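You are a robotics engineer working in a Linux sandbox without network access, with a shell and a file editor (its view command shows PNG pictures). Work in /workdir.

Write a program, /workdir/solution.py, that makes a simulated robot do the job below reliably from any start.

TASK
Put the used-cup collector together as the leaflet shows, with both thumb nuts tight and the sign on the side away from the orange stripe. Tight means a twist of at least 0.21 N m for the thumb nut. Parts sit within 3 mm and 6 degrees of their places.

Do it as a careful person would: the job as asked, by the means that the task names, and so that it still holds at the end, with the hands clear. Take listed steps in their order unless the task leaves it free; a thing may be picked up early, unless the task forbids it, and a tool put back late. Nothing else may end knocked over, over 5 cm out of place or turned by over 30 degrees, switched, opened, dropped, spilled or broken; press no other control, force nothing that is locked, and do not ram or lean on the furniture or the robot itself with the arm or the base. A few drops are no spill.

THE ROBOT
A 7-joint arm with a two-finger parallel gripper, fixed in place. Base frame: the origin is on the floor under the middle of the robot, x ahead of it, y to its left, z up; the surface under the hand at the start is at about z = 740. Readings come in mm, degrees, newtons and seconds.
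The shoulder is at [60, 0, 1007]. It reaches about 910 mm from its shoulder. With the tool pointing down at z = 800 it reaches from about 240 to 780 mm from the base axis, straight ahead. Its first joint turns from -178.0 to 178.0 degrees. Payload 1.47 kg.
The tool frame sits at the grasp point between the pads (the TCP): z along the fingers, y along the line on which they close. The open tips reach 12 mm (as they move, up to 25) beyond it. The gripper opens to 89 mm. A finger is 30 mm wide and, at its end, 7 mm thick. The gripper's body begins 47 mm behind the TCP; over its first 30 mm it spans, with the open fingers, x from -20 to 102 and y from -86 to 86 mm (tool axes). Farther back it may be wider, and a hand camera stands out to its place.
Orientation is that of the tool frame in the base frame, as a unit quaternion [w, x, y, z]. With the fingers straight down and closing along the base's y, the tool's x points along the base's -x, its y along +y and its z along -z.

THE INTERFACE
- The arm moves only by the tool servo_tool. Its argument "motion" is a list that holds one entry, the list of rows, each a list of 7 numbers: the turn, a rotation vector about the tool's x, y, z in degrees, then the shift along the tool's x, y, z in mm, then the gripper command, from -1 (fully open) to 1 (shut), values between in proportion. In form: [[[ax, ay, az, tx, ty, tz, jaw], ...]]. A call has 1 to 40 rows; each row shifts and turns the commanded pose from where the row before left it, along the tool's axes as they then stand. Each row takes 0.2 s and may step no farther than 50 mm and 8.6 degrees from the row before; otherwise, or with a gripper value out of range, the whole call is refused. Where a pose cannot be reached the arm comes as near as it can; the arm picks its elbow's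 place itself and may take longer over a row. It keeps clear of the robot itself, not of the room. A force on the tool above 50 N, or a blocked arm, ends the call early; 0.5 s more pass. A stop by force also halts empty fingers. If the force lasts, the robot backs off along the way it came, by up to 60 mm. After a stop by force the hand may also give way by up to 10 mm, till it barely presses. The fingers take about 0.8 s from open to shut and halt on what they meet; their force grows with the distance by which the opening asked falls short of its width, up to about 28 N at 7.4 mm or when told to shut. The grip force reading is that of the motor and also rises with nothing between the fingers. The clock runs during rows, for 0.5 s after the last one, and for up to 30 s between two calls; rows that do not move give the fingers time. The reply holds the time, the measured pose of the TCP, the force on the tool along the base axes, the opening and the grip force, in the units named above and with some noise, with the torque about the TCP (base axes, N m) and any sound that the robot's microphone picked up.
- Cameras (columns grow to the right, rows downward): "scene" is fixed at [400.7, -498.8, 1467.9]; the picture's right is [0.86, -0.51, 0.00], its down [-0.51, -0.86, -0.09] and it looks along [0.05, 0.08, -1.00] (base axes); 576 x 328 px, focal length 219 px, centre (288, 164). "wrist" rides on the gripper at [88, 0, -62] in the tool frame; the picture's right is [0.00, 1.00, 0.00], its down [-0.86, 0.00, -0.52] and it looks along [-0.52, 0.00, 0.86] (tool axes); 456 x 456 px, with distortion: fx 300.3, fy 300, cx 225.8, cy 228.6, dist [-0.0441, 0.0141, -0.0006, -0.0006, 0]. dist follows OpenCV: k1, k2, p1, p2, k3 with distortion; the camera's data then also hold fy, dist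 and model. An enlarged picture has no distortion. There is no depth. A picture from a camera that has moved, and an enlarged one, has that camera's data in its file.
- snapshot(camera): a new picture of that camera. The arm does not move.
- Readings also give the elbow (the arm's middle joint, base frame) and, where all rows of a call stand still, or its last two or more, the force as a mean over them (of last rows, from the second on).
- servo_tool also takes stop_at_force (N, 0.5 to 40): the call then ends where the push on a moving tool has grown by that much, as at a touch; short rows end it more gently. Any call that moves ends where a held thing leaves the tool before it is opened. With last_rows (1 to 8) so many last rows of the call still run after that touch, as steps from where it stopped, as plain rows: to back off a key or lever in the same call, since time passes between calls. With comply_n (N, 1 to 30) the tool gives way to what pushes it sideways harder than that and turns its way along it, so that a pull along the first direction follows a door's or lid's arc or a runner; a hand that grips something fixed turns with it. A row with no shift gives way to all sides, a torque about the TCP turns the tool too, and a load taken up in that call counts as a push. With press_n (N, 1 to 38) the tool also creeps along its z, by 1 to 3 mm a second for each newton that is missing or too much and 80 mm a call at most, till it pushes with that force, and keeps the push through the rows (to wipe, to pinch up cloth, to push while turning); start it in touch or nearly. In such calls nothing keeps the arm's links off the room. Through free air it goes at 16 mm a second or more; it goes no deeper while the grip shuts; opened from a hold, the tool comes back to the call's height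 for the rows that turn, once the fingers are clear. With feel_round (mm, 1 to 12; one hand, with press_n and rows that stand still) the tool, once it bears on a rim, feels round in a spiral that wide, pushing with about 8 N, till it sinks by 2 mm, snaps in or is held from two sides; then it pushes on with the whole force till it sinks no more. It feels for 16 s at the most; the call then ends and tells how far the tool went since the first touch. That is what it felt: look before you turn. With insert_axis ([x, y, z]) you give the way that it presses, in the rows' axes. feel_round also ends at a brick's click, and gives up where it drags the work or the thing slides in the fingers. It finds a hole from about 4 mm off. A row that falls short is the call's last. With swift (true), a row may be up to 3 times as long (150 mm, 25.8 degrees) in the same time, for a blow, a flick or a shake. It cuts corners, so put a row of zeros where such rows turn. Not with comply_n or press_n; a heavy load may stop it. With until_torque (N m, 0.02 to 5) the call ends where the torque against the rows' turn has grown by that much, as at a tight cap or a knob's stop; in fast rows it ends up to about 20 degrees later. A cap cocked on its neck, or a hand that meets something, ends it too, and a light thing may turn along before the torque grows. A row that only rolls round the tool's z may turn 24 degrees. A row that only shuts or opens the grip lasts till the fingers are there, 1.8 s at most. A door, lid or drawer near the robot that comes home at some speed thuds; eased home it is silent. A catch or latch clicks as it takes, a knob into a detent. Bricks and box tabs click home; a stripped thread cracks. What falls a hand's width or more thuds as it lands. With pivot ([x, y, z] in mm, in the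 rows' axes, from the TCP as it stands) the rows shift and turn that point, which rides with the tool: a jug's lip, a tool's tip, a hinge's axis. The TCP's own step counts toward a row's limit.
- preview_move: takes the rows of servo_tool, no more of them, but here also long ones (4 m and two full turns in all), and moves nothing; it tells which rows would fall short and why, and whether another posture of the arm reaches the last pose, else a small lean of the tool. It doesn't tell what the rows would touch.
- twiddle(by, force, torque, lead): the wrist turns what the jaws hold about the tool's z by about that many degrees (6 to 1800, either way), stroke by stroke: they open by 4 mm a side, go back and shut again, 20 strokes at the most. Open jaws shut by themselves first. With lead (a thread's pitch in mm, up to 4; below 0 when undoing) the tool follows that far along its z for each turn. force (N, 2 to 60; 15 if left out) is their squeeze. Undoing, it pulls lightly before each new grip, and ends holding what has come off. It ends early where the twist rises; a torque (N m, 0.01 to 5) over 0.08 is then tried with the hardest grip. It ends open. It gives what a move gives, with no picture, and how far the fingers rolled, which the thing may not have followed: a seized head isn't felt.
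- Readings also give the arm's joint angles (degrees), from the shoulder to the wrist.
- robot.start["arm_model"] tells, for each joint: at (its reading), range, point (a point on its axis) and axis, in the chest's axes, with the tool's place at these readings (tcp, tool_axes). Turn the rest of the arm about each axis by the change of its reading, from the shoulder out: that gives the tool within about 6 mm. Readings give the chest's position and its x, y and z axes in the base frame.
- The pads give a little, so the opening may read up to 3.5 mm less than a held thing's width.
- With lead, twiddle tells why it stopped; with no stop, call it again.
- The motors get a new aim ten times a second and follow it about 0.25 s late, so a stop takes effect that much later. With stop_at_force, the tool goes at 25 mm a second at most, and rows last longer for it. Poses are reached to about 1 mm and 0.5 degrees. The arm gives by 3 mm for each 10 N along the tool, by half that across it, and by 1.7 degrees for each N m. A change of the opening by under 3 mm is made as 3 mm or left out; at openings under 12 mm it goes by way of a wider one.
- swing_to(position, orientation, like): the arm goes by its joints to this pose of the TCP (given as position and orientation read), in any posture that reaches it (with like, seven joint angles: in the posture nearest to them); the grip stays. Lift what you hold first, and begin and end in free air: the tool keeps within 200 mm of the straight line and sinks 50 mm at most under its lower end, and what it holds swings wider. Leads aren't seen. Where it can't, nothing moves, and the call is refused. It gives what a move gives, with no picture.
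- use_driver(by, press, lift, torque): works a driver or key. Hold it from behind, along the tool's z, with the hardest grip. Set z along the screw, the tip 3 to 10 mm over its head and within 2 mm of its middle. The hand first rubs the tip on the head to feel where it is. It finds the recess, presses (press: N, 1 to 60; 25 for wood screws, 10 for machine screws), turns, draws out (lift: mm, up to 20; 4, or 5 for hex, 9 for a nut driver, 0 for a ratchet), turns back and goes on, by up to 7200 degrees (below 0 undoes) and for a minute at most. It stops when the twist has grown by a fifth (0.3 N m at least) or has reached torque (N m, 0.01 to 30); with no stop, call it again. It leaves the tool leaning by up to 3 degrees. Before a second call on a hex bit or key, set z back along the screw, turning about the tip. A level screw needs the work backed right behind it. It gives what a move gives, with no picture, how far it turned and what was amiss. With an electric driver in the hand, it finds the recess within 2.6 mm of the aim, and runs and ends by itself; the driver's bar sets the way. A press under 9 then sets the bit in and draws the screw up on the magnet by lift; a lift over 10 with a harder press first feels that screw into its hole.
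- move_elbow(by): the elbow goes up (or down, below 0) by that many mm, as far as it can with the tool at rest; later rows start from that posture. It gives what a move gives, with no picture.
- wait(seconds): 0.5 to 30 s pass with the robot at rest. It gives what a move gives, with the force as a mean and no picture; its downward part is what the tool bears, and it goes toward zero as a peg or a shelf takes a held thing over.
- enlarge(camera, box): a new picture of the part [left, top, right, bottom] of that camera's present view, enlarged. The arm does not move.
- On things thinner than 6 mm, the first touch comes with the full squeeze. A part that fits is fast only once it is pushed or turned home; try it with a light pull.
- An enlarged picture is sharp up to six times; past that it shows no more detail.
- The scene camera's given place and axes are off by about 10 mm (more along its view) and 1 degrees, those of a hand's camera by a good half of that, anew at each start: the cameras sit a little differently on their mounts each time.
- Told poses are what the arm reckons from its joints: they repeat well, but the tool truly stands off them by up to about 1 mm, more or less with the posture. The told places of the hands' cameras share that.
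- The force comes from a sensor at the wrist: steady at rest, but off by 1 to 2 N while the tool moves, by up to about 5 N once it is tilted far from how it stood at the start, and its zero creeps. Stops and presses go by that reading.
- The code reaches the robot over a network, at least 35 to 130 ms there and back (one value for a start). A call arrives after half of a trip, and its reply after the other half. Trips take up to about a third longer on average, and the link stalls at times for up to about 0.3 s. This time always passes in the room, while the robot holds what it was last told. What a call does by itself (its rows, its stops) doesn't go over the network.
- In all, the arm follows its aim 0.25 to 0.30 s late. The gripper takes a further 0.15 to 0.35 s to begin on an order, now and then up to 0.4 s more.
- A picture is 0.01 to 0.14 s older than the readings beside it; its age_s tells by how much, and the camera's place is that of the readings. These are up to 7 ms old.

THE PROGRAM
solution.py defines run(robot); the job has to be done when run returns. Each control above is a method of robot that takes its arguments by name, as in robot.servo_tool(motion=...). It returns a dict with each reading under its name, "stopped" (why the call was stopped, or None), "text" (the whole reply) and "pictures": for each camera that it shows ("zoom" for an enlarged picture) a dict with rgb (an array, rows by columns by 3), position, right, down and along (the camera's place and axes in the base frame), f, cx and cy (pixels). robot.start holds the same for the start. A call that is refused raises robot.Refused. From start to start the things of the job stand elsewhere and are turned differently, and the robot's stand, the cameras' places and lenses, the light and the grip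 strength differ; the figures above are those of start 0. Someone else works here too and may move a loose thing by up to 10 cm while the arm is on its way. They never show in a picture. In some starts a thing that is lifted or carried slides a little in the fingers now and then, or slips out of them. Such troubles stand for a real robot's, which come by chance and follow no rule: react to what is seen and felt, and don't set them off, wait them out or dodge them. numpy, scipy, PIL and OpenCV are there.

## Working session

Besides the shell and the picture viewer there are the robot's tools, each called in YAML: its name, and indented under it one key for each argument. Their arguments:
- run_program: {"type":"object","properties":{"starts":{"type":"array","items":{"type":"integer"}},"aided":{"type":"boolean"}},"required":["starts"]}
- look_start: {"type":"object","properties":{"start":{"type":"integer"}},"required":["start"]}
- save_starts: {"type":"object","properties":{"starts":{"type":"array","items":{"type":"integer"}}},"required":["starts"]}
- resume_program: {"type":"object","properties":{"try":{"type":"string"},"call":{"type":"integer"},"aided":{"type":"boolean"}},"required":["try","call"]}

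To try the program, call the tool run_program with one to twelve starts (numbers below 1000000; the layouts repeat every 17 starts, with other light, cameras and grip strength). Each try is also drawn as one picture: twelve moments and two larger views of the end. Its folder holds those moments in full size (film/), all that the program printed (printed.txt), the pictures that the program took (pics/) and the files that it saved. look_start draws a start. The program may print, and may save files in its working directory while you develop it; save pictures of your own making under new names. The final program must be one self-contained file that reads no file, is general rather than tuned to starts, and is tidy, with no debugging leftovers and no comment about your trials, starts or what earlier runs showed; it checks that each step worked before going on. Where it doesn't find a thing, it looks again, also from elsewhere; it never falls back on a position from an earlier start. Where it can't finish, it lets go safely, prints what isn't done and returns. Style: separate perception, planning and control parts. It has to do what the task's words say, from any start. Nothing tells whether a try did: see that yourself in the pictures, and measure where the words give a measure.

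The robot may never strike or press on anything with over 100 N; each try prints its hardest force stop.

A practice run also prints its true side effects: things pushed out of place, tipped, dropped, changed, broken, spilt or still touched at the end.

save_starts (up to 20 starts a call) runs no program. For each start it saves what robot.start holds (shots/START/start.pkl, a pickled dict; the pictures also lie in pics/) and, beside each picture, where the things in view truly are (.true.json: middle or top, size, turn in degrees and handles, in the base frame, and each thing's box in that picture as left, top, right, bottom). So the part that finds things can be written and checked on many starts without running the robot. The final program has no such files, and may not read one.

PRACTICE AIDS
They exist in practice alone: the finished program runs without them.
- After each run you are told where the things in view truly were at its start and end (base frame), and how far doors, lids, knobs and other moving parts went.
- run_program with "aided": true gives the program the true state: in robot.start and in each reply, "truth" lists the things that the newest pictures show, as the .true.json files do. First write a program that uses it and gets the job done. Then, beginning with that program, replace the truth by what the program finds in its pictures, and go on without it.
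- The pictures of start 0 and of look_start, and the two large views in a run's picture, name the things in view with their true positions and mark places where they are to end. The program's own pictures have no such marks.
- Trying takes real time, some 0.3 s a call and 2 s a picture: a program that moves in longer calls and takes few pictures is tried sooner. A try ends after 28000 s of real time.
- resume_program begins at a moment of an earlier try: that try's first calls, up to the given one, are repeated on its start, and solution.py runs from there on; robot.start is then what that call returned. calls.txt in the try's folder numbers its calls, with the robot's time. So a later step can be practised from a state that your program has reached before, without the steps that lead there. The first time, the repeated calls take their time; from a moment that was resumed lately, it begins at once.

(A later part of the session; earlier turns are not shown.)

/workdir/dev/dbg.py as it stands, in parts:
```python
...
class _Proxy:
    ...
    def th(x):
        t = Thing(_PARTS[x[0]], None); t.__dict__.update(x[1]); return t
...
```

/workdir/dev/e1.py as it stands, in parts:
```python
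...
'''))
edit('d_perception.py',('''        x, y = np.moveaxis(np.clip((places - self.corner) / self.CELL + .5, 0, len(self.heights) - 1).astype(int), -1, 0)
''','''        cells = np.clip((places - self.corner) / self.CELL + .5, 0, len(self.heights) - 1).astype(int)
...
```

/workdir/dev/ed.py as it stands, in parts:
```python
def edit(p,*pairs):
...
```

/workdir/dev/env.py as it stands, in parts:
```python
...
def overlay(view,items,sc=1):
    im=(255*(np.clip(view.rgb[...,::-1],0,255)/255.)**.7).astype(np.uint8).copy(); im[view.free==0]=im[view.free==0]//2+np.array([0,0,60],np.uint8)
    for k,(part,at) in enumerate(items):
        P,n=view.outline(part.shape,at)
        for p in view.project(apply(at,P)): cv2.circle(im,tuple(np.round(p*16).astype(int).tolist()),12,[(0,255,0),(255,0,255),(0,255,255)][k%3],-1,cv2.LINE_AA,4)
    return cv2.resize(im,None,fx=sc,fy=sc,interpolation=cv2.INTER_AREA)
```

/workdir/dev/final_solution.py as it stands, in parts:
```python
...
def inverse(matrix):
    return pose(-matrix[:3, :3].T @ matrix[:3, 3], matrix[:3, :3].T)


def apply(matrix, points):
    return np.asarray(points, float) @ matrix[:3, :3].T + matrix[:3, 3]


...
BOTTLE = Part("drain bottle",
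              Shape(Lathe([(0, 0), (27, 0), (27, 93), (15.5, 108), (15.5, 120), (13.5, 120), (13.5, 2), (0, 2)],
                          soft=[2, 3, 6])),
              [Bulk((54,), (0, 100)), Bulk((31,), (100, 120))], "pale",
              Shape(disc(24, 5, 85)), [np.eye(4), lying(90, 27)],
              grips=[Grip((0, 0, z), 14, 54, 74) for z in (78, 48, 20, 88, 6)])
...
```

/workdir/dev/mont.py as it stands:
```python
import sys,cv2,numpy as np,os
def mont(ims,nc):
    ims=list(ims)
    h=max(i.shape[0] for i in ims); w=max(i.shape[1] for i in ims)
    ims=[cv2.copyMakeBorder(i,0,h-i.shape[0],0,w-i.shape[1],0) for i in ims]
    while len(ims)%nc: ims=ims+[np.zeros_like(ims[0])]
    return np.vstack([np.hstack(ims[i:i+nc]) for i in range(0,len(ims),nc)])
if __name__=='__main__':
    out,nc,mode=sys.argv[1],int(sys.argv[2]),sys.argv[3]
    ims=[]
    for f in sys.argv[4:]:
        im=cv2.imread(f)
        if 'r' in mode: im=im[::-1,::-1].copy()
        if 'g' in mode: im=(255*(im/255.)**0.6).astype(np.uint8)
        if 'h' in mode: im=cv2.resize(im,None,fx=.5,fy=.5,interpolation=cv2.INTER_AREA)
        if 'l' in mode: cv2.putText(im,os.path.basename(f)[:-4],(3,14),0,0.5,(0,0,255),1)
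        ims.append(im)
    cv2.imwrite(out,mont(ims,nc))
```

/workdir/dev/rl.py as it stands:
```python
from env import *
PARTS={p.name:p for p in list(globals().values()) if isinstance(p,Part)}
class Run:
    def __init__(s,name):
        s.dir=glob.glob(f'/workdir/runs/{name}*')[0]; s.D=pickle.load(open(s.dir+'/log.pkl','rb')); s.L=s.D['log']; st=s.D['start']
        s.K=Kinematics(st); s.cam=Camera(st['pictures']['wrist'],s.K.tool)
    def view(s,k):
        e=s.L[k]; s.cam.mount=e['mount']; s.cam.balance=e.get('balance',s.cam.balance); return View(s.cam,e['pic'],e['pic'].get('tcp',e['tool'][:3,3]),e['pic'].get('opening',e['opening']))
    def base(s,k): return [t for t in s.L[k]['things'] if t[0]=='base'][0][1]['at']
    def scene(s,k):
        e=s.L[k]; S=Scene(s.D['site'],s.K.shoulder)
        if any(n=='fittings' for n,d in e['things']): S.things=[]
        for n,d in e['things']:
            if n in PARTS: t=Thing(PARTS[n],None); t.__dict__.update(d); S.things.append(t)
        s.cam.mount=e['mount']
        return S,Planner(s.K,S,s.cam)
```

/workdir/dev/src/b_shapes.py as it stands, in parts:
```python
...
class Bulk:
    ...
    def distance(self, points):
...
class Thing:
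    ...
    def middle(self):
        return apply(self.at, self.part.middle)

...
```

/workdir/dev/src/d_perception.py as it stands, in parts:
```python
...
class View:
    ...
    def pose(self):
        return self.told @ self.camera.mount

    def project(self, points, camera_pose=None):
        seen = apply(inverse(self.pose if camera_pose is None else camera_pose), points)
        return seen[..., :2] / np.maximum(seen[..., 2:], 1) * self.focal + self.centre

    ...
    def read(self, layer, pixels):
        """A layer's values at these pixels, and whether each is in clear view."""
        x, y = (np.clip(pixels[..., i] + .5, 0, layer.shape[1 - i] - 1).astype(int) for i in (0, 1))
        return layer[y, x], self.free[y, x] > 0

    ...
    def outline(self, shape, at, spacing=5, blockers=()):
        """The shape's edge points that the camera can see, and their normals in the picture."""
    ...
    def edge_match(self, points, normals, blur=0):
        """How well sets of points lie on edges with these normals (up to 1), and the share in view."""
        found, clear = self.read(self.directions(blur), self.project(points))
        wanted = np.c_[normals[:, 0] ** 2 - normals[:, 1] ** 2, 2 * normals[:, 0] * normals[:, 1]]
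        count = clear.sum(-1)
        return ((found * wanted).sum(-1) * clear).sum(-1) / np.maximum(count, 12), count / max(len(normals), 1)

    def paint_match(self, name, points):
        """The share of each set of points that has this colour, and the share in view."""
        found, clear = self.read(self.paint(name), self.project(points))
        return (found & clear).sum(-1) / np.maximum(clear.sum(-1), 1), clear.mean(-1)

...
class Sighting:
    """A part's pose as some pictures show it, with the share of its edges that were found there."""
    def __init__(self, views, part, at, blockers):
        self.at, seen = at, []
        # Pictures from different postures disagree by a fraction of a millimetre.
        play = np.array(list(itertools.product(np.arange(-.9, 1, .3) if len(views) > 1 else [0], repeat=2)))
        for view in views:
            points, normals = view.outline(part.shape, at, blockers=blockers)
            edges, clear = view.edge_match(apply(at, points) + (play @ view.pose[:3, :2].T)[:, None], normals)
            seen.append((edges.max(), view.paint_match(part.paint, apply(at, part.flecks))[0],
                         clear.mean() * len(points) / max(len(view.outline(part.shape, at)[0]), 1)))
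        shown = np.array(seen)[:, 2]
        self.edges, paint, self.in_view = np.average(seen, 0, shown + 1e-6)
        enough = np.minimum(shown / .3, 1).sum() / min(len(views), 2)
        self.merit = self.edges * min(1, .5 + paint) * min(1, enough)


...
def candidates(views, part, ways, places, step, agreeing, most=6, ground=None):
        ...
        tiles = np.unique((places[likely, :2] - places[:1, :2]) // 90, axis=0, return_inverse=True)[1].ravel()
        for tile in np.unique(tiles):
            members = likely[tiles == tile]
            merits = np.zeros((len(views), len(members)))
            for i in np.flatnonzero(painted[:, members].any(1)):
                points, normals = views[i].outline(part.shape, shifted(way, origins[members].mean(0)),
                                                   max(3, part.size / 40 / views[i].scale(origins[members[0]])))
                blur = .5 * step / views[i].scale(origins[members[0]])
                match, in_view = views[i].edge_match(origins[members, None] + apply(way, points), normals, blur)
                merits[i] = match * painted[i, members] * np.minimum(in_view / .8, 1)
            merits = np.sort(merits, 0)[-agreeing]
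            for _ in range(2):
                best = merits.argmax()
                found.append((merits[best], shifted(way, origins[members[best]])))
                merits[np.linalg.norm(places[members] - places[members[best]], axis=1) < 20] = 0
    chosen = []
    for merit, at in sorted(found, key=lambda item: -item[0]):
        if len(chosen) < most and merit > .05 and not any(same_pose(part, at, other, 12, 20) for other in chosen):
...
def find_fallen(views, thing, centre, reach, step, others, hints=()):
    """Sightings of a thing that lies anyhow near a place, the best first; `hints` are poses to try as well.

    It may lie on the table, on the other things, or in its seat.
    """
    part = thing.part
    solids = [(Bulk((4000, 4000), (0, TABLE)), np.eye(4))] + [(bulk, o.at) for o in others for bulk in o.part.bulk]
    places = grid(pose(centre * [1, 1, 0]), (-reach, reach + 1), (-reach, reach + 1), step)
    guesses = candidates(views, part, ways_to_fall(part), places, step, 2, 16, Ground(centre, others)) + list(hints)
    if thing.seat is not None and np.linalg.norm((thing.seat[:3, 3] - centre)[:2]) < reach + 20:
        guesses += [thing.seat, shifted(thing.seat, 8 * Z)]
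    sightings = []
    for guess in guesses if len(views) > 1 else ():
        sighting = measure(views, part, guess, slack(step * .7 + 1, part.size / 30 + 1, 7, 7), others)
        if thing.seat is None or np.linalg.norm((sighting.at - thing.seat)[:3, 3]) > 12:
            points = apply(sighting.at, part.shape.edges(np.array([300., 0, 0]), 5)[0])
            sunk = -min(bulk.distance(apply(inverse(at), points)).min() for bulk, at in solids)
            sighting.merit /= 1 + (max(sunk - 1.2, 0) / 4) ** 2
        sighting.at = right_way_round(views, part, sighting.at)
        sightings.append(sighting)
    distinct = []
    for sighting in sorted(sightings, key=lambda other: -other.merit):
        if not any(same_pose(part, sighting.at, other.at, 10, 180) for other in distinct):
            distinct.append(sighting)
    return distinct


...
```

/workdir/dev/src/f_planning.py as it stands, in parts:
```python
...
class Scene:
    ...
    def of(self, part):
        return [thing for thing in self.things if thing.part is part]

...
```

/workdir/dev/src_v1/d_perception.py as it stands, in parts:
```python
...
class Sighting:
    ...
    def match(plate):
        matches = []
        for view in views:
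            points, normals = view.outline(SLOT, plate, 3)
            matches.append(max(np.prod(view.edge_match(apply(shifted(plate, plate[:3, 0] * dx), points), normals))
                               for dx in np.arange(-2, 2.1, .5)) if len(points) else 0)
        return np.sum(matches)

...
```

```bash
cd /workdir/runs; grep -n -B14 -A3 "^210 " 042_start161/calls_full.txt | cut -c1-260; echo; grep -n -B12 -A2 "^235 " 042_start162/calls_full.txt | cut -c1-260; cd ../dev; cat t7.py | head -40
```

```text
196-196 servo_tool {'rows': 5, 'sum': [0.0, 0.0, 0.0, -0.0, 0.0, 120.0], 'jaw': np.float64(-0.03)} -> [53.2, -437.8, 788.7] [-0.2, -0.1, 0.3] [0.0, -0.02, 0.02] 45.6 0.1 ["joints allow a turn about the tool's z of: [340.0, -60.0]"]
197-197 wait {'seconds': 0.5} -> [53.2, -437.1, 788.3] [-0.6, 0.1, 0.2] [-0.01, -0.09, 0.02] 45.6 0.0 []
198-198 enlarge {'camera': 'wrist', 'box': [176, 230, 267, 321]} -> 
199-199 servo_tool {'rows': 1, 'sum': [0.02, 0.03, 0.0, -0.1, 0.36, 0.0], 'jaw': np.float64(-0.03)} -> [53.2, -437.0, 788.3] [-0.5, 0.2, 0.2] [-0.03, -0.08, 0.02] 45.6 0.0 ["joints allow a turn about the tool's z of: [340.0, -60.0]"]
200-200 servo_tool {'stop_at_force': 4, 'rows': 5, 'sum': [-0.0, 0.0, 0.0, 0.0, -0.0, 19.9], 'jaw': np.float64(-0.03)} -> [53.2, -437.1, 768.2] [-0.4, 0.2, 0.1] [-0.04, -0.06, 0.01] 45.6 0.0 ["joints allow a turn about the tool's z of: [340.0, -60.0]"]
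201-201 servo_tool {'rows': 2, 'sum': [0.0, 0.0, 0.0, 0.0, 0.0, 0.0], 'jaw': np.float64(1.0)} -> [53.2, -437.0, 768.4] [-0.3, 0.4, 0.2] [-0.06, -0.04, 0.01] 29.6 21.1 ["joints allow a turn about the tool's z of: [340.0, -60.0]"]
202-202 servo_tool {'rows': 4, 'sum': [0.0, 0.0, 0.0, 0.01, -0.01, -15.0], 'jaw': np.float64(1.0)} -> [53.4, -437.9, 783.2] [-0.2, 0.0, 0.0] [0.01, -0.04, 0.01] 29.6 21.4 ["joints allow a turn about the tool's z of: [340.0, -60.0]"]
203-203 servo_tool {'rows': 3, 'sum': [0.0, 0.0, 0.0, 0.01, -0.01, -25.0], 'jaw': np.float64(1.0)} -> [53.6, -437.3, 807.8] [-0.5, 0.2, -0.3] [-0.03, -0.08, 0.01] 29.6 21.0 ["joints allow a turn about the tool's z of: [300.0, -60.0]"]
204-204 wait {'seconds': 0.5} -> [53.6, -437.3, 807.6] [-0.4, 0.2, -0.3] [-0.04, -0.07, 0.01] 29.6 21.0 []
205-205 enlarge {'camera': 'wrist', 'box': [152, 235, 289, 372]} -> 
206-206 swing_to {'position': [72.4, -450.7, 862.4], 'like': [-88.5, 4.7, 0.0, 129.9, 0.1, 45.4, -108.9]} -> [73.0, -450.3, 863.3] [-0.5, 0.1, 0.1] [-0.01, -0.08, 0.02] 29.6 21.0 []
207-207 swing_to {'position': [122.1, -500.0, 902.1], 'like': [-82.9, 10.4, 0.0, 115.3, 0.0, 54.3, 37.0]} -> [89.3, -471.9, 877.6] [-0.5, -0.7, 0.5] [0.08, -0.09, 0.0] 0.0 15.3 the held thing left the tool; the commanded pose is now the measured one []
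208-208 wait {'seconds': 0.5} -> [89.4, -471.0, 877.1] [-0.3, -0.5, 0.2] [0.06, -0.04, 0.01] 0.0 15.6 []
209-209 wait {'seconds': 0.5} -> [89.4, -471.0, 877.0] [-0.3, -0.4, 0.4] [0.05, -0.05, 0.0] 0.0 15.2 []
210:210 enlarge {'camera': 'wrist', 'box': [0, 0, 456, 456]} -> 
211-211 servo_tool {'rows': 7, 'sum': [0.0, 0.0, 0.0, 0.0, 0.0, -70.0], 'jaw': np.float64(1.0)} -> [88.8, -470.5, 947.5] [-0.5, -0.2, -0.2] [0.02, -0.08, 0.01] 0.0 15.0 ["joints allow a turn about the tool's z of: [230.0, -120.0]"]
212-212 servo_tool {'rows': 2, 'sum': [0.0, 0.0, 0.0, 0.0, 0.0, 0.0], 'jaw': np.float64(-1.0)} -> [88.8, -470.6, 947.4] [-0.4, -0.2, -0.2] [0.02, -0.06, 0.01] 88.3 0.0 ["joints allow a turn about the tool's z of: [230.0, -120.0]"]
213-213 swing_to {'position': [296.2, -367.4, 1102.9], 'like': [-60.5, -30.5, 0.0, 134.6, 11.1, 46.4, -21.2]} -> [296.0, -367.3, 1102.9] [0.1, 0.7, 0.4] [-0.07, 0.03, -0.03] 88.3 0.0 []

223-223 servo_tool {'stop_at_force': 4, 'rows': 5, 'sum': [-0.0, 0.0, 0.0, 0.0, 0.0, 19.96], 'jaw': np.float64(-0.03)} -> [162.8, -322.6, 768.8] [0.4, 0.4, -0.9] [-0.06, 0.06, -0.01] 46.5 0.0 ["joints allow a turn about the tool's z of: [90.0, -250.0]"]
224-224 servo_tool {'rows': 2, 'sum': [0.0, 0.0, 0.0, 0.0, 0.0, 0.0], 'jaw': np.float64(1.0)} -> [162.8, -322.4, 768.8] [0.5, 0.0, -0.5] [0.0, 0.07, 0.0] 29.7 28.1 ["joints allow a turn about the tool's z of: [90.0, -250.0]"]
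225-225 servo_tool {'rows': 4, 'sum': [-0.0, 0.0, 0.0, 0.08, -0.03, -15.0], 'jaw': np.float64(1.0)} -> [162.5, -322.2, 783.1] [0.0, 0.1, -0.7] [-0.01, 0.0, 0.0] 29.7 27.7 ["joints allow a turn about the tool's z of: [90.0, -250.0]"]
226-226 servo_tool {'rows': 3, 'sum': [-0.0, 0.0, 0.0, 0.14, -0.04, -25.0], 'jaw': np.float64(1.0)} -> [163.0, -322.6, 808.2] [0.6, 0.0, -0.9] [-0.01, 0.09, 0.0] 29.7 27.7 ["joints allow a turn about the tool's z of: [100.0, -260.0]"]
227-227 wait {'seconds': 0.5} -> [162.9, -322.3, 807.7] [0.5, 0.2, -0.9] [-0.02, 0.08, 0.0] 29.7 28.1 []
228-228 enlarge {'camera': 'wrist', 'box': [168, 224, 292, 348]} -> 
229-229 swing_to {'position': [214.1, -333.3, 808.2], 'like': [-65.2, -2.1, 0.0, 149.5, 0.1, 32.6, 78.9]} -> [214.9, -333.6, 807.8] [0.4, 0.1, -1.0] [-0.03, 0.05, 0.0] 29.7 27.7 []
230-230 swing_to {'position': [312.5, -283.0, 808.1], 'like': [-48.3, -0.1, 0.0, 147.1, 0.3, 32.9, 77.0]} -> [312.6, -282.1, 808.0] [0.4, 0.1, -1.1] [-0.01, 0.05, 0.0] 29.7 27.9 []
231-231 swing_to {'position': [386.1, -208.1, 863.0], 'like': [-32.6, -6.6, 0.0, 143.0, 0.1, 43.6, 79.9]} -> [386.4, -207.4, 863.0] [0.4, 0.5, -1.1] [-0.07, 0.05, -0.01] 29.7 27.8 []
232-232 swing_to {'position': [460.1, -182.7, 938.2], 'like': [-24.5, -3.7, 0.0, 126.1, -0.0, 57.6, 80.5]} -> [456.3, -184.4, 934.8] [0.6, 0.8, -0.6] [-0.11, 0.1, 0.0] 0.0 22.9 the held thing left the tool; the commanded pose is now the measured one []
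233-233 wait {'seconds': 0.5} -> [456.3, -184.4, 934.8] [0.8, 0.8, -0.6] [-0.12, 0.13, -0.01] 0.0 23.2 []
234-234 wait {'seconds': 0.5} -> [456.3, -184.5, 934.8] [0.7, 0.5, -0.7] [-0.07, 0.12, -0.01] 0.0 22.1 []
235:235 enlarge {'camera': 'wrist', 'box': [0, 0, 456, 456]} -> 
236-236 servo_tool {'rows': 7, 'sum': [0.0, 0.0, 0.0, 0.0, 0.0, -70.0], 'jaw': np.float64(1.0)} -> [456.8, -184.3, 1005.4] [0.5, 0.2, -0.9] [-0.03, 0.07, -0.01] 0.0 22.7 ["joints allow a turn about the tool's z of: [90.0, -260.0]"]
237-237 servo_tool {'rows': 2, 'sum': [0.0, 0.0, 0.0, 0.0, 0.0, 0.0], 'jaw': np.float64(-1.0)} -> [456.8, -184.3, 1005.1] [0.4, 0.3, -0.8] [-0.04, 0.05, 0.0] 88.8 0.1 ["joints allow a turn about the tool's z of: [90.0, -260.0]"]
from lay import *
def scene_of(n):
    T=truth(n); b=[t for t in T if t['name']=='cup collector base']
    B=pose([*b[0]['centre'][:2],740],turn(Z,b[0]['yaw']+90)) if b else pose([510,-100,740])
    s=pickle.load(open(f'/workdir/shots/{n}/start.pkl','rb')); K=Kinematics(s); cam=Camera(s['pictures']['wrist'],K.tool)
    S=Scene(B,K.shoulder); S.things+=[Thing(BASE,B)]
    for t in T:
        if t['name'] in NAMES:
            p=NAMES[t['name']]; at=pose([*t['centre'][:2],t['foot_top_z'][0] if p is not PLATE else 750],turn(Z,t['yaw']+90))
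            if t['tilt']>60:
                at=pose([*t['centre'][:2],740],turn(Z,{0:heading(B[:3,0])-60,5:-125,12:100}[n]))@p.rests[1]; at=shifted(at,(np.array(t['centre'])-apply(at,p.middle))*[1,1,0])
            S.things.append(Thing(p,at))
    return S,K,cam
def jobs_of(S):
    B=S.site; PL=B@pose((0,0,PLATE_FOOT)); FU=PL@pose((0,0,COLLAR_TOP-SPOUT))
    return [(S.of(BOTTLE)[0],B@pose((0,0,DECK)))]+[(t,B@pose((0,s*82,DECK))) for t,s in zip(S.of(TUBE),SIDES)]+[(S.of(PLATE)[0],PL)]+[(t,PL@pose((0,s*147,13.5))) for t,s in zip(S.of(NUT),SIDES)]+[(S.of(FUNNEL)[0],FU),(S.of(STRAINER)[0],FU@pose((0,0,LEDGE))),(S.of(SIGN)[0],PL@pose((45,0,6)))]
if __name__=='__main__':
  for n in map(int,sys.argv[1:]):
    S,K,cam=scene_of(n); P=Planner(K,S,cam); B=S.site
    out=[]
    for th,seat in jobs_of(S):
        t0=time.time(); g=P.grasp(th,seat); p=th.part
        if g is None: out.append(p.name[-6:]+' NONE'); th.at=seat; th.loose=False; continue
        g,h,sp0=g; h=sp0@h
        tool=th.at@h; d,spin=P.stance(p,seat,g,h,[th]); t2=seat@spin@h; t1_=time.time()
        pts=np.vstack([hand_points(g.width),apply(inverse(h),p.skin)])
        S.things.remove(th); q=K.solve(shifted(tool,40*Z)); r=P.route(shifted(tool,40*Z),q,shifted(t2,40*Z),pts); S.things.append(th); th.at=seat; th.loose=False
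        f=lambda T:'%d'%(angle_between(T[:3,2],-Z))
        out.append('%s%s %s>%s r%s(%.0f,%.0f)'%(p.name[-4:],"'"*p.grips.index(g),f(tool),f(t2),'NONE' if r is None else '%d@%d'%(len(r[1]),r[0][2,3]-740),t1_-t0,time.time()-t1_))
    print(n,'|'.join(out),flush=True)
```

```bash
cd /workdir/runs; cat > /tmp/st.py <<'E'
import glob,re,collections
T=collections.defaultdict(list); F=collections.defaultdict(list)
for d in sorted(glob.glob('03[6-9]_*')+glob.glob('04[0-2]_*')):
    try: L=open(d+'/notes.txt').read().split('\n')
    except: continue
    ex=[]
    for l in L:
        m=re.match(r'(\d+)/(\d+) (examined|before grasp|in hand): ([a-z ]+?) m([\d.]+) e([\d.]+) v([\d.]+) at\[(.*?)\] tilt([\d.]+)',l)
        if not m: continue
        p=[float(x) for x in m[8].split()]
        if m[3]=='examined': ex.append((m[4],float(m[5]),p,d[-3:]+':'+m[1]))
        elif m[3]=='before grasp': last=(m[4],p,float(m[5]))
        elif ex:
            for n,me,q,k in ex:
                if n!=m[4]: continue
                (T if sum((a-b)**2 for a,b in zip(q,last[1]))<40**2 else F)[n].append((me,k,q))
            ex=[]
    for n,me,q,k in ex: F[n].append((me,k,q))
for n in T:
    print(n,'TRUE',' '.join('%.2f'%x[0] for x in sorted(T[n])))
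    print('   other',len(F[n]),' '.join('%.2f(%s %d,%d,%d)'%(x[0],x[1],*x[2]) for x in sorted(F[n])[::-1][:22]))
E
python /tmp/st.py
```

```text
top plate TRUE 0.65 0.70 0.74 0.77 0.78 0.85
   other 1 0.59(145:55 -141,10,15)
thumb nut TRUE 0.17 0.17 0.20 0.21 0.22 0.27 0.28 0.62 0.62 0.62 0.66 0.66 0.66 0.67 0.67 0.68 0.69 0.69 0.70 0.71 0.72 0.72 0.72 0.73 0.74 0.74 0.75 0.75 0.76 0.77 0.77 0.78 0.78 0.79 0.79 0.81
   other 758 0.74(130:128 55,-193,0) 0.74(130:119 55,-193,0) 0.74(130:101 55,-193,0) 0.73(130:92 55,-193,0) 0.73(130:83 55,-193,0) 0.73(130:110 55,-193,0) 0.68(162:136 87,-8,112) 0.66(162:174 87,43,114) 0.65(162:942 212,-394,11) 0.65(162:127 78,-63,117) 0.64(162:500 212,-394,11) 0.64(162:394 210,-394,11) 0.64(162:1396 220,-394,13) 0.64(162:1298 213,-394,11) 0.63(162:969 236,-394,13) 0.63(162:701 76,-20,120) 0.63(162:483 218,-394,13) 0.63(162:355 77,-19,118) 0.63(162:303 227,-394,18) 0.62(162:437 76,-16,116) 0.62(162:295 241,-394,12) 0.62(162:246 53,-82,160)
sign TRUE 0.84 0.86 0.90 0.90 0.91 0.92 0.92 0.92 0.92 0.93
   other 42 0.89(134:192 44,0,149) 0.89(122:112 -77,-252,1) 0.60(149:297 56,8,46) 0.53(149:321 58,-6,18) 0.53(149:312 61,-54,124) 0.52(149:227 71,-17,197) 0.48(149:309 73,35,37) 0.48(149:283 67,72,153) 0.48(149:259 70,-17,190) 0.48(149:250 72,50,30) 0.48(149:215 67,-5,179) 0.45(149:268 57,5,45) 0.45(149:242 78,85,131) 0.41(149:324 72,1,33) 0.39(149:294 57,6,42) 0.38(149:236 78,-39,34) 0.35(151:235 51,-5,139) 0.35(149:277 71,4,127) 0.31(149:208 70,19,162) 0.29(151:332 53,0,149) 0.29(151:282 50,0,147) 0.29(151:232 54,-1,166)
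cup tube TRUE 0.77 0.79 0.80 0.82 0.82 0.83 0.83 0.86 0.86 0.86 0.86 0.87 0.87 0.88 0.89 0.89 0.90 0.90 0.90 0.91 0.91 0.91 0.91 0.92 0.92
   other 9 0.86(147:52 -6,-80,84) 0.80(146:69 -95,258,0) 0.40(155:48 -108,433,52) 0.28(155:38 -202,500,58) 0.24(155:51 -19,545,45) 0.22(155:54 -185,519,41) 0.17(155:41 -106,429,43) 0.16(155:35 -32,552,55) 0.16(155:32 -55,448,27)
drain funnel TRUE 0.76 0.78 0.80 0.81 0.87 0.87 0.87 0.88 0.88 0.89 0.89 0.89 0.90 0.91 0.93
   other 42 0.85(128:408 -83,-47,7) 0.85(128:343 -83,-47,8) 0.85(128:334 -83,-47,8) 0.85(128:326 -83,-47,8) 0.85(128:310 -83,-47,8) 0.85(128:220 -83,-47,7) 0.84(128:375 -83,-47,7) 0.84(128:367 -83,-47,8) 0.84(128:359 -83,-47,7) 0.84(128:351 -83,-47,7) 0.84(128:261 -83,-47,7) 0.84(128:253 -83,-47,8) 0.84(128:204 -83,-47,8) 0.84(128:196 -83,-47,7) 0.84(128:163 -83,-47,8) 0.84(128:139 -83,-47,7) 0.84(128:131 -83,-47,7) 0.83(128:448 -83,-47,7) 0.83(128:440 -83,-47,7) 0.83(128:432 -83,-47,8) 0.83(128:391 -83,-47,8) 0.83(128:383 -83,-47,8)
strainer TRUE 0.60 0.60 0.79 0.80 0.81 0.82 0.84 0.86 0.87 0.90 0.91 0.91 0.92 0.93
   other 4 0.88(149:175 -136,-178,0) 0.33(147:282 -30,470,21) 0.32(147:279 -30,470,24) 0.29(147:273 -33,464,23)
drain bottle TRUE 0.77 0.79 0.80 0.80 0.81 0.83 0.83 0.84 0.85 0.85 0.86 0.90
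   other 196 0.82(129:41 -82,44,25) 0.82(129:16 -81,42,25) 0.81(129:68 -82,44,25) 0.81(129:59 -82,44,25) 0.81(129:50 -82,44,25) 0.81(129:24 -82,17,25) 0.80(129:32 -82,44,25) 0.46(160:393 -153,-463,27) 0.45(160:590 -172,-470,26) 0.45(160:570 -172,-458,37) 0.45(160:409 -153,-454,29) 0.44(160:545 -163,-573,47) 0.43(160:554 -172,-461,28) 0.43(160:548 -172,-462,27) 0.43(160:406 -153,-464,30) 0.43(160:384 -146,-553,42) 0.43(160:262 -146,-566,28) 0.43(160:256 -143,-567,48) 0.43(160:123 -145,-570,26) 0.43(160:117 -146,-554,27) 0.42(160:564 -166,-566,27) 0.42(160:419 -143,-566,51)
```

```bash
cd /workdir/runs/042_start162; python ../../dev/mont.py /tmp/m.png 4 x n942.png n943.png n136.png n137.png n246.png n247.png n127.png n128.png; grep -E "examined" notes.txt | awk '{split($5,a,"m"); if (a[2]>0.5) print}' | sed 's/.*at\[//; s/\].*//' | awk '{printf "%d,%d,%d\n",int($1/30)*30,int($2/30)*30,int($3/30)*30}' | sort | uniq -c | sort -rn | head -20
```

```text
     15 210,-390,0
     12 60,90,90
     10 60,0,90
      9 60,-60,90
      8 60,120,90
      6 240,-390,0
      2 60,30,90
      2 60,-30,90
      2 30,-60,150
      1 90,540,0
      1 90,0,90
      1 90,-60,90
      1 90,-30,90
      1 90,-150,120
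      1 60,0,120
      1 60,-120,90
      1 30,90,150
      1 180,-390,0
```

View /tmp/m.png

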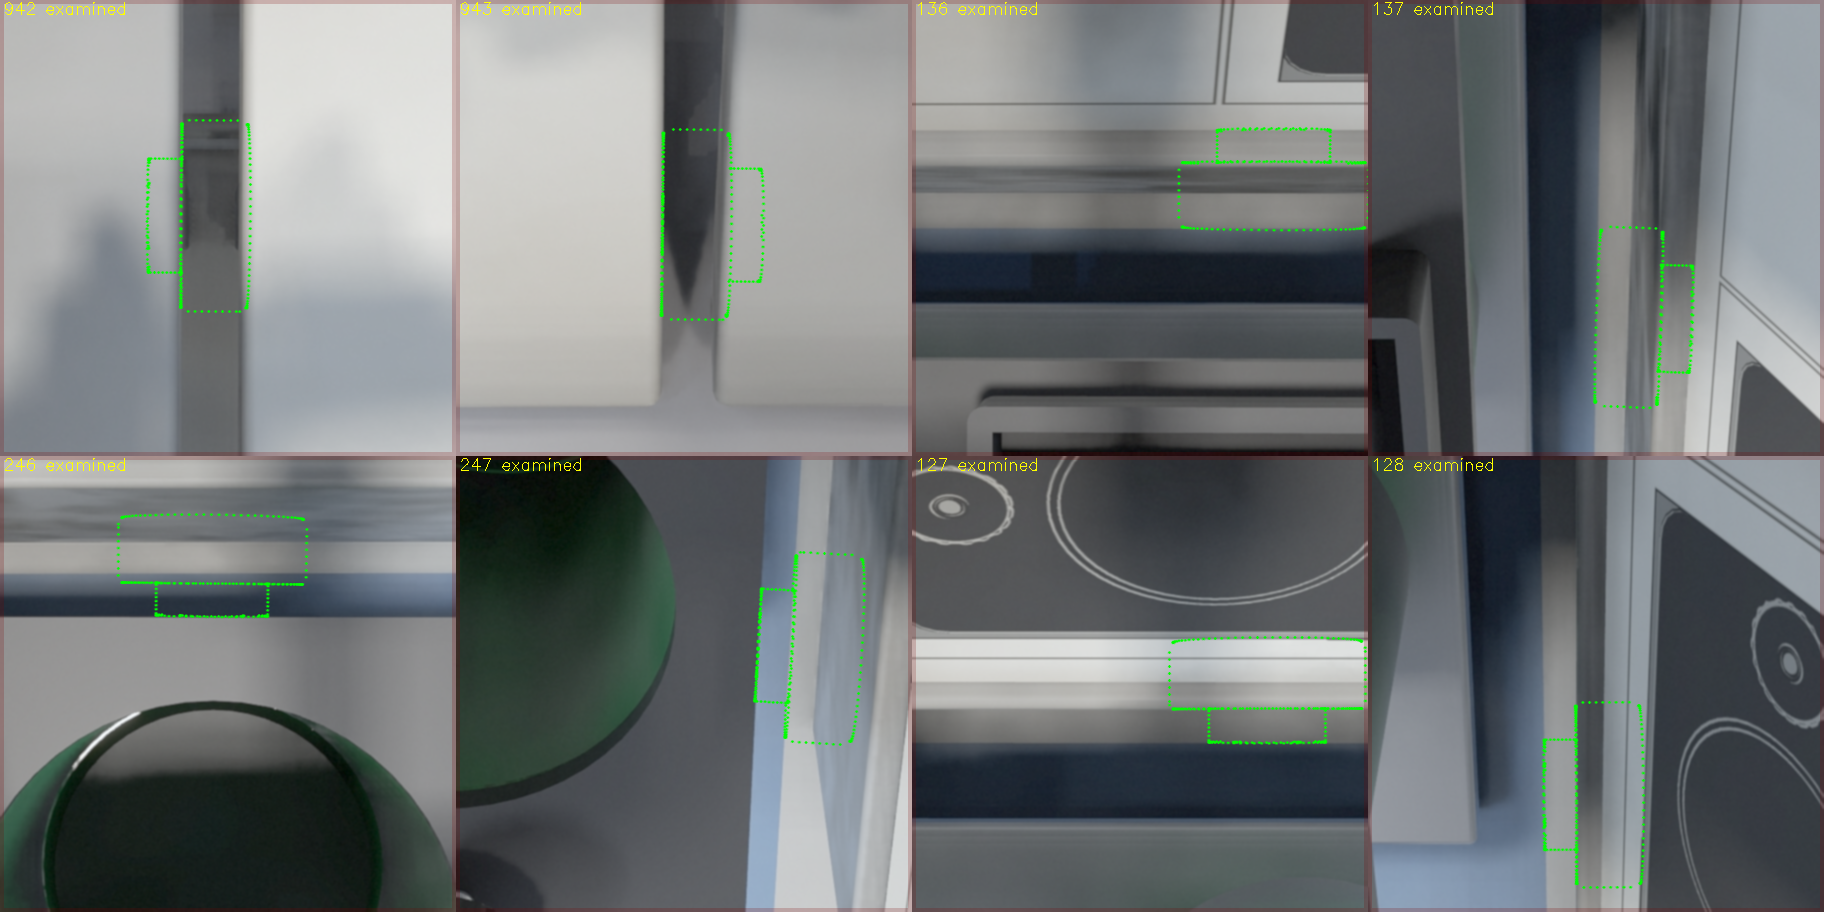

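```bash
cd /workdir/dev; cp -r src src_bak7; cat env.py; cat ed.py; cat build.sh; python - <<'E'
from ed import edit
edit('d_perception.py',
('''    def paint_match(self, name, points):''','''    def crosswise_match(self, points, normals, blur=0):
        """The same for the edges that run across most others: on mere long lines, these find nothing."""
        doubled = (normals @ [1, 1j]) ** 2
        crosswise = (doubled * doubled.sum().conj()).real < 0
        return self.edge_match(points[..., crosswise, :], normals[crosswise], blur)[0]

    def paint_match(self, name, points):'''),
('''            edges, clear = view.edge_match(apply(at, points) + (play @ view.pose[:3, :2].T)[:, None], normals)
            seen.append((edges.max(), view.paint_match(part.paint, apply(at, part.flecks))[0],
                         clear.mean() * len(points) / max(len(view.outline(part.shape, at)[0]), 1)))
        shown = np.array(seen)[:, 2]
        self.edges, paint, self.in_view = np.average(seen, 0, shown + 1e-6)
''','''            tried = apply(at, points) + (play @ view.pose[:3, :2].T)[:, None]
            edges, clear = view.edge_match(tried, normals)
            seen.append((edges.max(), view.crosswise_match(tried, normals).max(),
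                         view.paint_match(part.paint, apply(at, part.flecks))[0],
                         clear.mean() * len(points) / max(len(view.outline(part.shape, at)[0]), 1)))
        shown = np.array(seen)[:, 3]
        self.edges, self.crosswise, paint, self.in_view = np.average(seen, 0, shown + 1e-6)
'''))
E
cat > t40.py <<'E'
from rl import *
import re,collections
out=collections.defaultdict(list)
for d in sorted(glob.glob('/workdir/runs/03[6-9]_*')+glob.glob('/workdir/runs/04[0-2]_*')):
    try: R=Run(d.split('/')[-1])
    except Exception as e: continue
    L=R.L; groups=[]; k=0
    while k<len(L):
        if L[k]['tag']=='examined' and L[k]['items']:
            j=k
            while j<len(L) and L[j]['tag']=='examined' and L[j]['call']==L[k]['call']: j+=1
            groups.append(list(range(k,j))); k=j
        else: k+=1
    nf=0
    for g in groups:
        name,at=L[g[0]]['items'][0]; part=PARTS[name]
        nxt=next((i for i in range(g[-1],len(L)) if L[i]['tag']=='in hand'),None)
        true=False
        if nxt:
            bg=[i for i in range(g[-1],nxt) if L[i]['tag']=='before grasp' and L[i]['items'][0][0]==name]
            true=bool(bg) and np.linalg.norm(apply(L[bg[-1]]['items'][0][1],part.middle)-apply(at,part.middle))<10
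        if not true:
            nf+=1
            if nf>12 and nf%6: continue
        S,P=R.scene(g[0]); others=[t for t in S.things if not t.doubtful]
        s=Sighting([R.view(i) for i in g],part,at,others)
        if s.merit>.45: out[name,true].append((s.crosswise,s.merit,d[-3:]+':%d'%g[0]))
for (n,t),v in sorted(out.items()):
    v=sorted(v,reverse=not t)
    print(n,t,len(v),' '.join('%.2f/%.2f(%s)'%x for x in (v[:7] if t else [x for x in v if x[2][:3] in('160','161','162','149','151','155')][:14])))
E
./build.sh; time python t40.py
```

```text
import pickle,glob,time,json,sys
for f in sorted(glob.glob('/workdir/dev/src/*.py')): exec(compile(open(f).read(),f,'exec'))
from mont import mont
np.set_printoptions(suppress=True,precision=2,linewidth=200)
def overlay(view,items,sc=1):
    im=(255*(np.clip(view.rgb[...,::-1],0,255)/255.)**.7).astype(np.uint8).copy(); im[view.free==0]=im[view.free==0]//2+np.array([0,0,60],np.uint8)
    for k,(part,at) in enumerate(items):
        P,n=view.outline(part.shape,at)
        for p in view.project(apply(at,P)): cv2.circle(im,tuple(np.round(p*16).astype(int).tolist()),12,[(0,255,0),(255,0,255),(0,255,255)][k%3],-1,cv2.LINE_AA,4)
    return cv2.resize(im,None,fx=sc,fy=sc,interpolation=cv2.INTER_AREA)
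def edit(p,*pairs):
    p='/workdir/dev/src/'+p if not p.startswith('/') else p
    s=open(p).read()
    for a,b in pairs:
        if isinstance(a,tuple):
            i=s.index(a[0]); j=s.index(a[1],i) if a[1] else len(s); s=s[:i]+b+s[j:]
        else:
            assert a in s,(p,a); s=s.replace(a,b)
    open(p,'w').write(s)
#!/bin/bash
cd /workdir/dev; cat src/*.py $@ dbg.py > ../solution.py; python -m py_compile ../solution.py && wc -l ../solution.py
2150 ../solution.py
cup tube False 1 
cup tube True 26 0.79/0.82(146:27) 0.80/0.79(126:27) 0.81/0.83(146:41) 0.82/0.77(131:53) 0.83/0.80(146:81) 0.84/0.86(150:38) 0.84/0.86(150:24)
drain bottle False 9 0.63/0.49(160:673) 0.08/0.46(160:19)
drain bottle True 12 0.78/0.79(147:111) 0.79/0.80(147:16) 0.80/0.77(148:15) 0.81/0.82(129:5) 0.84/0.85(133:15) 0.85/0.83(128:16) 0.86/0.83(131:15)
drain funnel False 17 
drain funnel True 15 0.78/0.76(148:140) 0.79/0.81(148:127) 0.80/0.80(131:125) 0.84/0.78(132:103) 0.85/0.87(147:223) 0.86/0.87(153:115) 0.86/0.89(132:116)
sign False 8 0.15/0.52(149:227) 0.12/0.48(149:259) 0.03/0.48(149:215) 0.03/0.49(149:236) -0.21/0.45(149:268) -0.37/0.49(149:250)
sign True 10 0.37/0.92(153:167) 0.57/0.84(126:137) 0.76/0.92(147:318) 0.76/0.86(121:118) 0.89/0.91(113:138) 0.91/0.90(155:150) 0.91/0.92(113:151)
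strainer False 1 0.89/0.88(149:175)
strainer True 14 0.65/0.60(147:276) 0.72/0.60(132:140) 0.78/0.79(150:140) 0.79/0.81(147:260) 0.80/0.80(156:95) 0.84/0.82(148:163) 0.85/0.84(151:153)
thumb nut False 44 -0.10/0.45(162:1347) -0.11/0.63(162:303) -0.12/0.50(162:1224) -0.13/0.62(162:333) -0.16/0.64(162:394) -0.20/0.56(162:1133) -0.21/0.53(162:225) -0.22/0.53(162:1040) -0.22/0.51(162:182) -0.23/0.61(162:565) -0.23/0.56(162:921) -0.23/0.61(162:362) -0.23/0.56(162:1159) -0.23/0.49(162:1548)
thumb nut True 27 0.51/0.69(147:182) 0.53/0.62(146:254) 0.55/0.72(113:87) 0.56/0.62(112:114) 0.56/0.72(154:98) 0.59/0.62(146:173) 0.59/0.67(146:241)
top plate False 1 
top plate True 6 0.66/0.70(141:54) 0.67/0.65(148:68) 0.71/0.74(142:55) 0.75/0.78(112:54) 0.76/0.77(143:55) 0.82/0.85(144:55)
real	0m37.512s
user	0m33.546s
sys	0m3.816s
```

```bash
cd /workdir/dev; python - <<'E'
from ed import edit
edit('d_perception.py',
('''                match, in_view = views[i].edge_match(origins[members, None] + apply(way, points), normals, blur)
''','''                tried = origins[members, None] + apply(way, points)
                match, in_view = views[i].edge_match(tried, normals, blur)
                if ground:
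                    match = np.minimum(match, .15 + views[i].crosswise_match(tried, normals, blur))
'''),
('''        if thing.seat is None or np.linalg.norm((sighting.at - thing.seat)[:3, 3]) > 12:
''','''        sighting.merit = min(sighting.merit, .3 + sighting.crosswise)
        if thing.seat is None or np.linalg.norm((sighting.at - thing.seat)[:3, 3]) > 12:
'''))
E
sed -n 10,22p ../runs/042_start160/notes.txt | cut -c1-250
cat > t41.py <<'E'
from rl import *
R=Run('042_start160'); ks=[11,12,13,14]; print([R.L[k]['tag'] for k in ks])
S,P=R.scene(11); th=S.of(BOTTLE)[0]; others=[t for t in S.things if not t.doubtful]; V=[R.view(k) for k in ks]; B=R.base(11)
G=find_fallen(V,th,np.r_[th.middle[:2],810],150,6,others,[th.at])
for g in G[:6]:
    pts=apply(g.at,BOTTLE.shape.edges(np.array([300.,0,0]),5)[0])
    print('%.2f e%.2f c%.2f v%.2f'%(g.merit,g.edges,g.crosswise,g.in_view),apply(inverse(S.site)@g.at,BOTTLE.middle),(inverse(S.site)@g.at)[:3,2],'paint',[round(v.paint_match('pale',apply(g.at,BOTTLE.flecks))[0],2) for v in V],[(o.part.name,round(b.distance(apply(inverse(o.at),pts)).min(),1)) for o in others for b in o.part.bulk if b.distance(apply(inverse(o.at),pts)).min()<0])
g=max(G,key=lambda g:g.edges)
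cv2.imwrite('/tmp/m.png',np.hstack([overlay(v,[(BOTTLE,g.at)]) for v in V]))
E
python t41.py
```

```text
9/70 TROUBLE: the arm was stopped on its way (the held thing left the tool; the commanded pose is now the measured one)
10/73 dropped: drain bottle [ -0.58   0.22 124.95]
11/79 collector: base m0.83 e0.83 v0.79 at[ 0.3 -0.4  0. ] tilt0.0 [ 0.29 -0.43  0.   -0.   -0.   -0.09]
12/95 search: drain bottle m0.34 e0.34 v1.00 at[ 0.   0.3 18.1] tilt3.1 m0.26 e0.49 v0.72 at[113.5 192.1 130.5] tilt84.2 m0.24 e0.76 v0.82 at[53.2 -3.2 38.7] tilt84.6
16/107 examined: drain bottle m0.34 e0.34 v1.00 at[-0.1  0.9 16.9] tilt7.0
19/119 examined: drain bottle m0.28 e0.46 v0.49 at[119.8 189.7 125.9] tilt90.2
22/135 search: drain bottle m0.42 e0.42 v0.99 at[-4.2 -7.1 14.6] tilt37.7 m0.33 e0.33 v1.00 at[-4.7  6.7 32.6] tilt19.7 m0.31 e0.31 v1.00 at[-0.3 -0.8 14.1] tilt3.6
26/147 examined: drain bottle m0.34 e0.34 v0.99 at[  0.1 -10.6   8.4] tilt38.0
29/159 examined: drain bottle m0.35 e0.35 v1.00 at[ 0.4  0.4 23.1] tilt9.5
32/171 examined: drain bottle m0.32 e0.32 v0.90 at[-0.3  1.5  6.7] tilt1.1
35/187 search: drain bottle m0.44 e0.44 v0.94 at[-5.3 -4.  11.3] tilt18.2 m0.37 e0.37 v0.99 at[-5.1  0.3 18.1] tilt31.6 m0.32 e0.32 v1.00 at[-0.2  0.  19.9] tilt15.3
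39/199 examined: drain bottle m0.32 e0.32 v1.00 at[-0.5 -0.1 17.2] tilt2.3
42/211 examined: drain bottle m0.33 e0.33 v0.99 at[-5.1  3.  16.2] tilt13.0
['collector', 'search', 'search', 'search']
0.50 e0.50 c0.57 v1.00 [ 13.94 -59.88 108.08] [ 0.08 -0.23 -0.97] paint [np.float64(0.95), np.float64(1.0), np.float64(0.62), np.float64(0.55)] []
0.46 e0.46 c0.50 v1.00 [ -0.14 -56.44  99.83] [-0.11 -0.13 -0.99] paint [np.float64(1.0), np.float64(1.0), np.float64(0.48), np.float64(0.5)] []
0.41 e0.41 c0.53 v0.96 [ 8.59  6.74 69.22] [0.06 0.08 1.  ] paint [np.float64(1.0), np.float64(1.0), np.float64(0.82), np.float64(0.9)] [('base', np.float64(-7.0))]
0.37 e0.37 c0.46 v1.00 [ 6.03 10.71 82.47] [ 0.07 -0.    1.  ] paint [np.float64(0.98), np.float64(0.98), np.float64(0.75), np.float64(0.7)] []
0.36 e0.36 c0.35 v1.00 [-4.85 -1.05 91.02] [0.3  0.15 0.94] paint [np.float64(0.92), np.float64(0.95), np.float64(0.48), np.float64(0.88)] []
0.31 e0.58 c0.34 v0.40 [119.47  55.34 119.11] [ 0.04  0.99 -0.11] paint [np.float64(1.0), np.float64(1.0), np.float64(0.95), np.float64(0.92)] [('fittings', np.float64(-2.8)), ('leaflet', np.float64(-4.9))]
```

View /tmp/m.png

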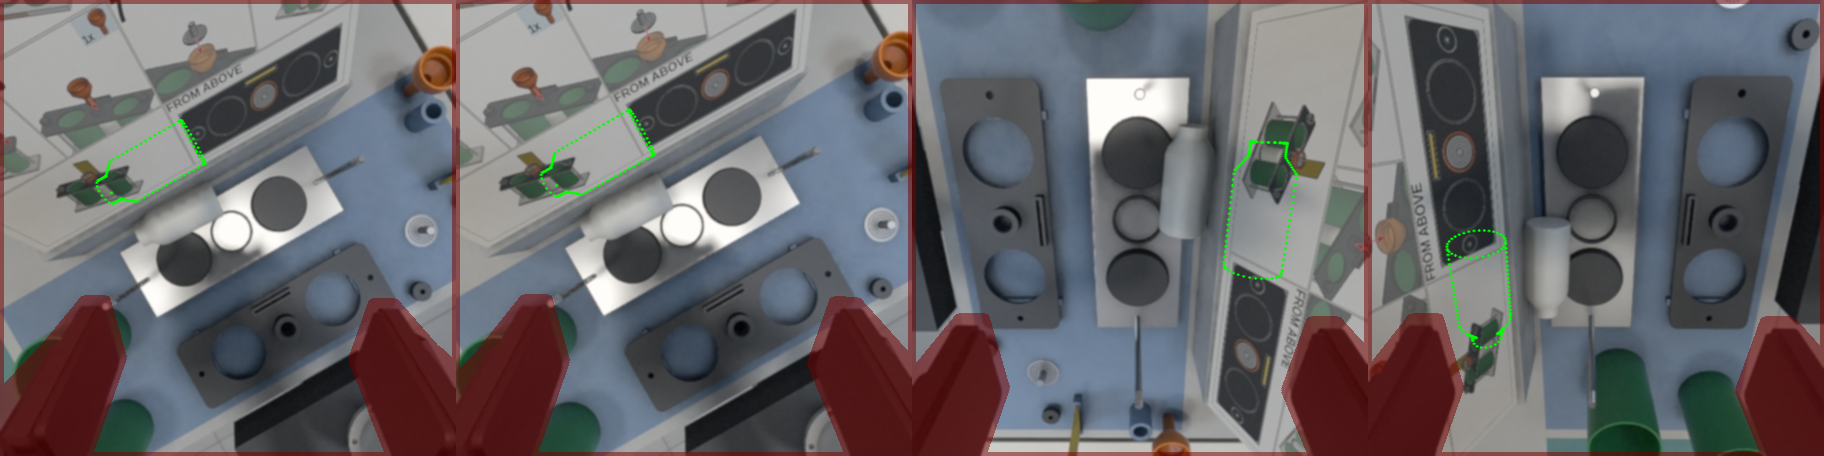

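```bash
cd /workdir/dev; sed -i 's/ks=\[11,12,13,14\]/ks=[12,13,14,15]/; s/R.scene(11)/R.scene(12)/' t41.py; python t41.py | sed 's/np.float64//g'
```

```text
['search', 'search', 'search', 'search']
0.36 e0.36 c0.41 v1.00 [ 4.34 27.15 77.8 ] [-0.02  0.36  0.93] paint [(0.88), (0.88), (0.62), (0.9)] [('base', (-2.2))]
0.34 e0.34 c0.45 v1.00 [ 8.81  7.75 78.34] [ 0.05 -0.01  1.  ] paint [(1.0), (0.7), (0.75), (0.9)] []
0.32 e0.32 c0.29 v1.00 [-7.22 -6.92 74.04] [-0.25 -0.28  0.93] paint [(0.98), (0.7), (0.95), (0.72)] [('base', (-6.0))]
0.30 e0.30 c0.15 v1.00 [ 8.51 44.93 68.27] [0.11 0.68 0.72] paint [(0.78), (0.72), (0.5), (0.85)] [('base', (-6.7))]
0.24 e0.77 c0.69 v0.82 [61.27 64.55 44.55] [0.04 1.   0.09] paint [(1.0), (1.0), (1.0), (1.0)] [('fittings', (-7.2)), ('base', (-2.1))]
0.19 e0.43 c0.25 v0.71 [118.04  74.37 138.68] [0.   0.95 0.31] paint [(0.8), (0.82), (0.85), (0.8)] [('fittings', (-5.7)), ('leaflet', (-4.7))]
```

View /tmp/m.png

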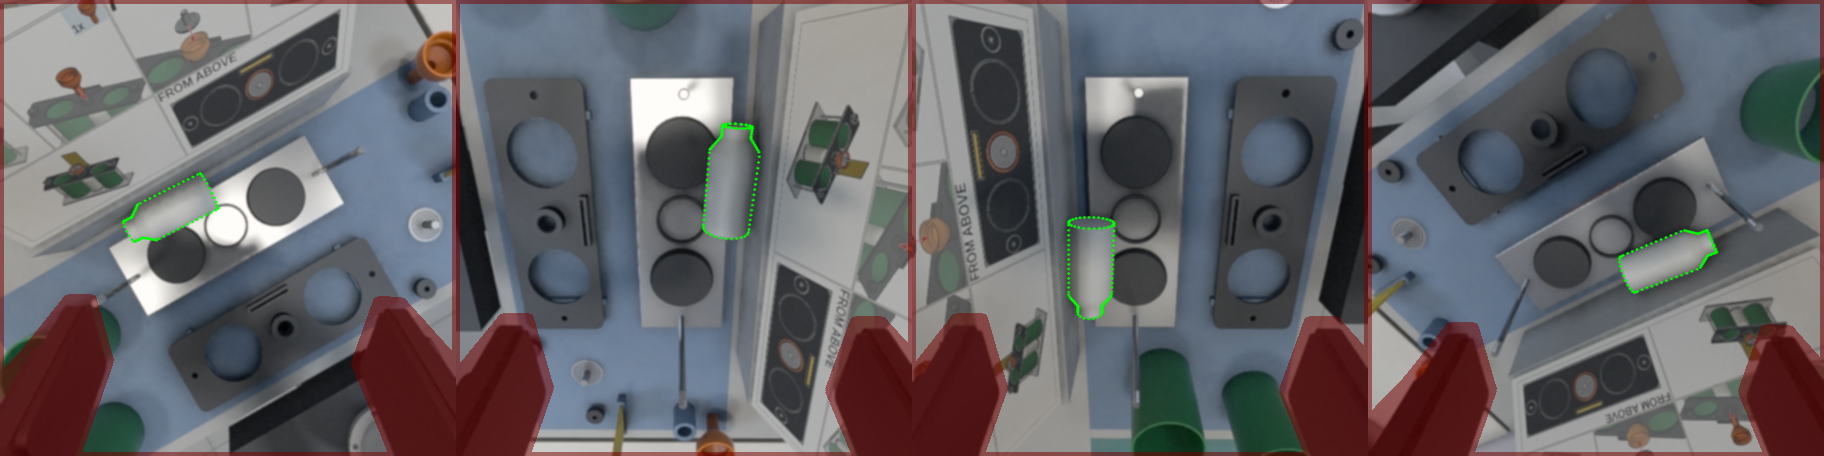

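```bash
cd /workdir/dev; cat > t42.py <<'E'
from rl import *
R=Run('042_start160'); ims=[]
for k in (13,15,12):
    S,P=R.scene(k); v=R.view(k); im=cv2.resize(overlay(v,[]),None,fx=3,fy=3,interpolation=cv2.INTER_CUBIC)
    for (x,z),c in (((77,0),(0,0,255)),((90,0),(0,255,0)),((77,100),(255,0,255)),((90,100),(0,255,255))):
        for y in (-225,-215,-160,-150,150,160,215,225):
            p=(v.project(apply(S.site,(x,y,z)))+.5)*3-.5; cv2.circle(im,tuple(np.round(p*16).astype(int).tolist()),40,c,-1,cv2.LINE_AA,4)
    c=(v.project(apply(S.site,(90,-170 if k!=12 else 170,50)))*3).astype(int); c=np.clip(c,300,456*3-300)
    ims.append(im[c[1]-300:c[1]+300,c[0]-300:c[0]+300])
cv2.imwrite('/tmp/m.png',np.hstack(ims))
E
python t42.py
```

```text
(no output)
```

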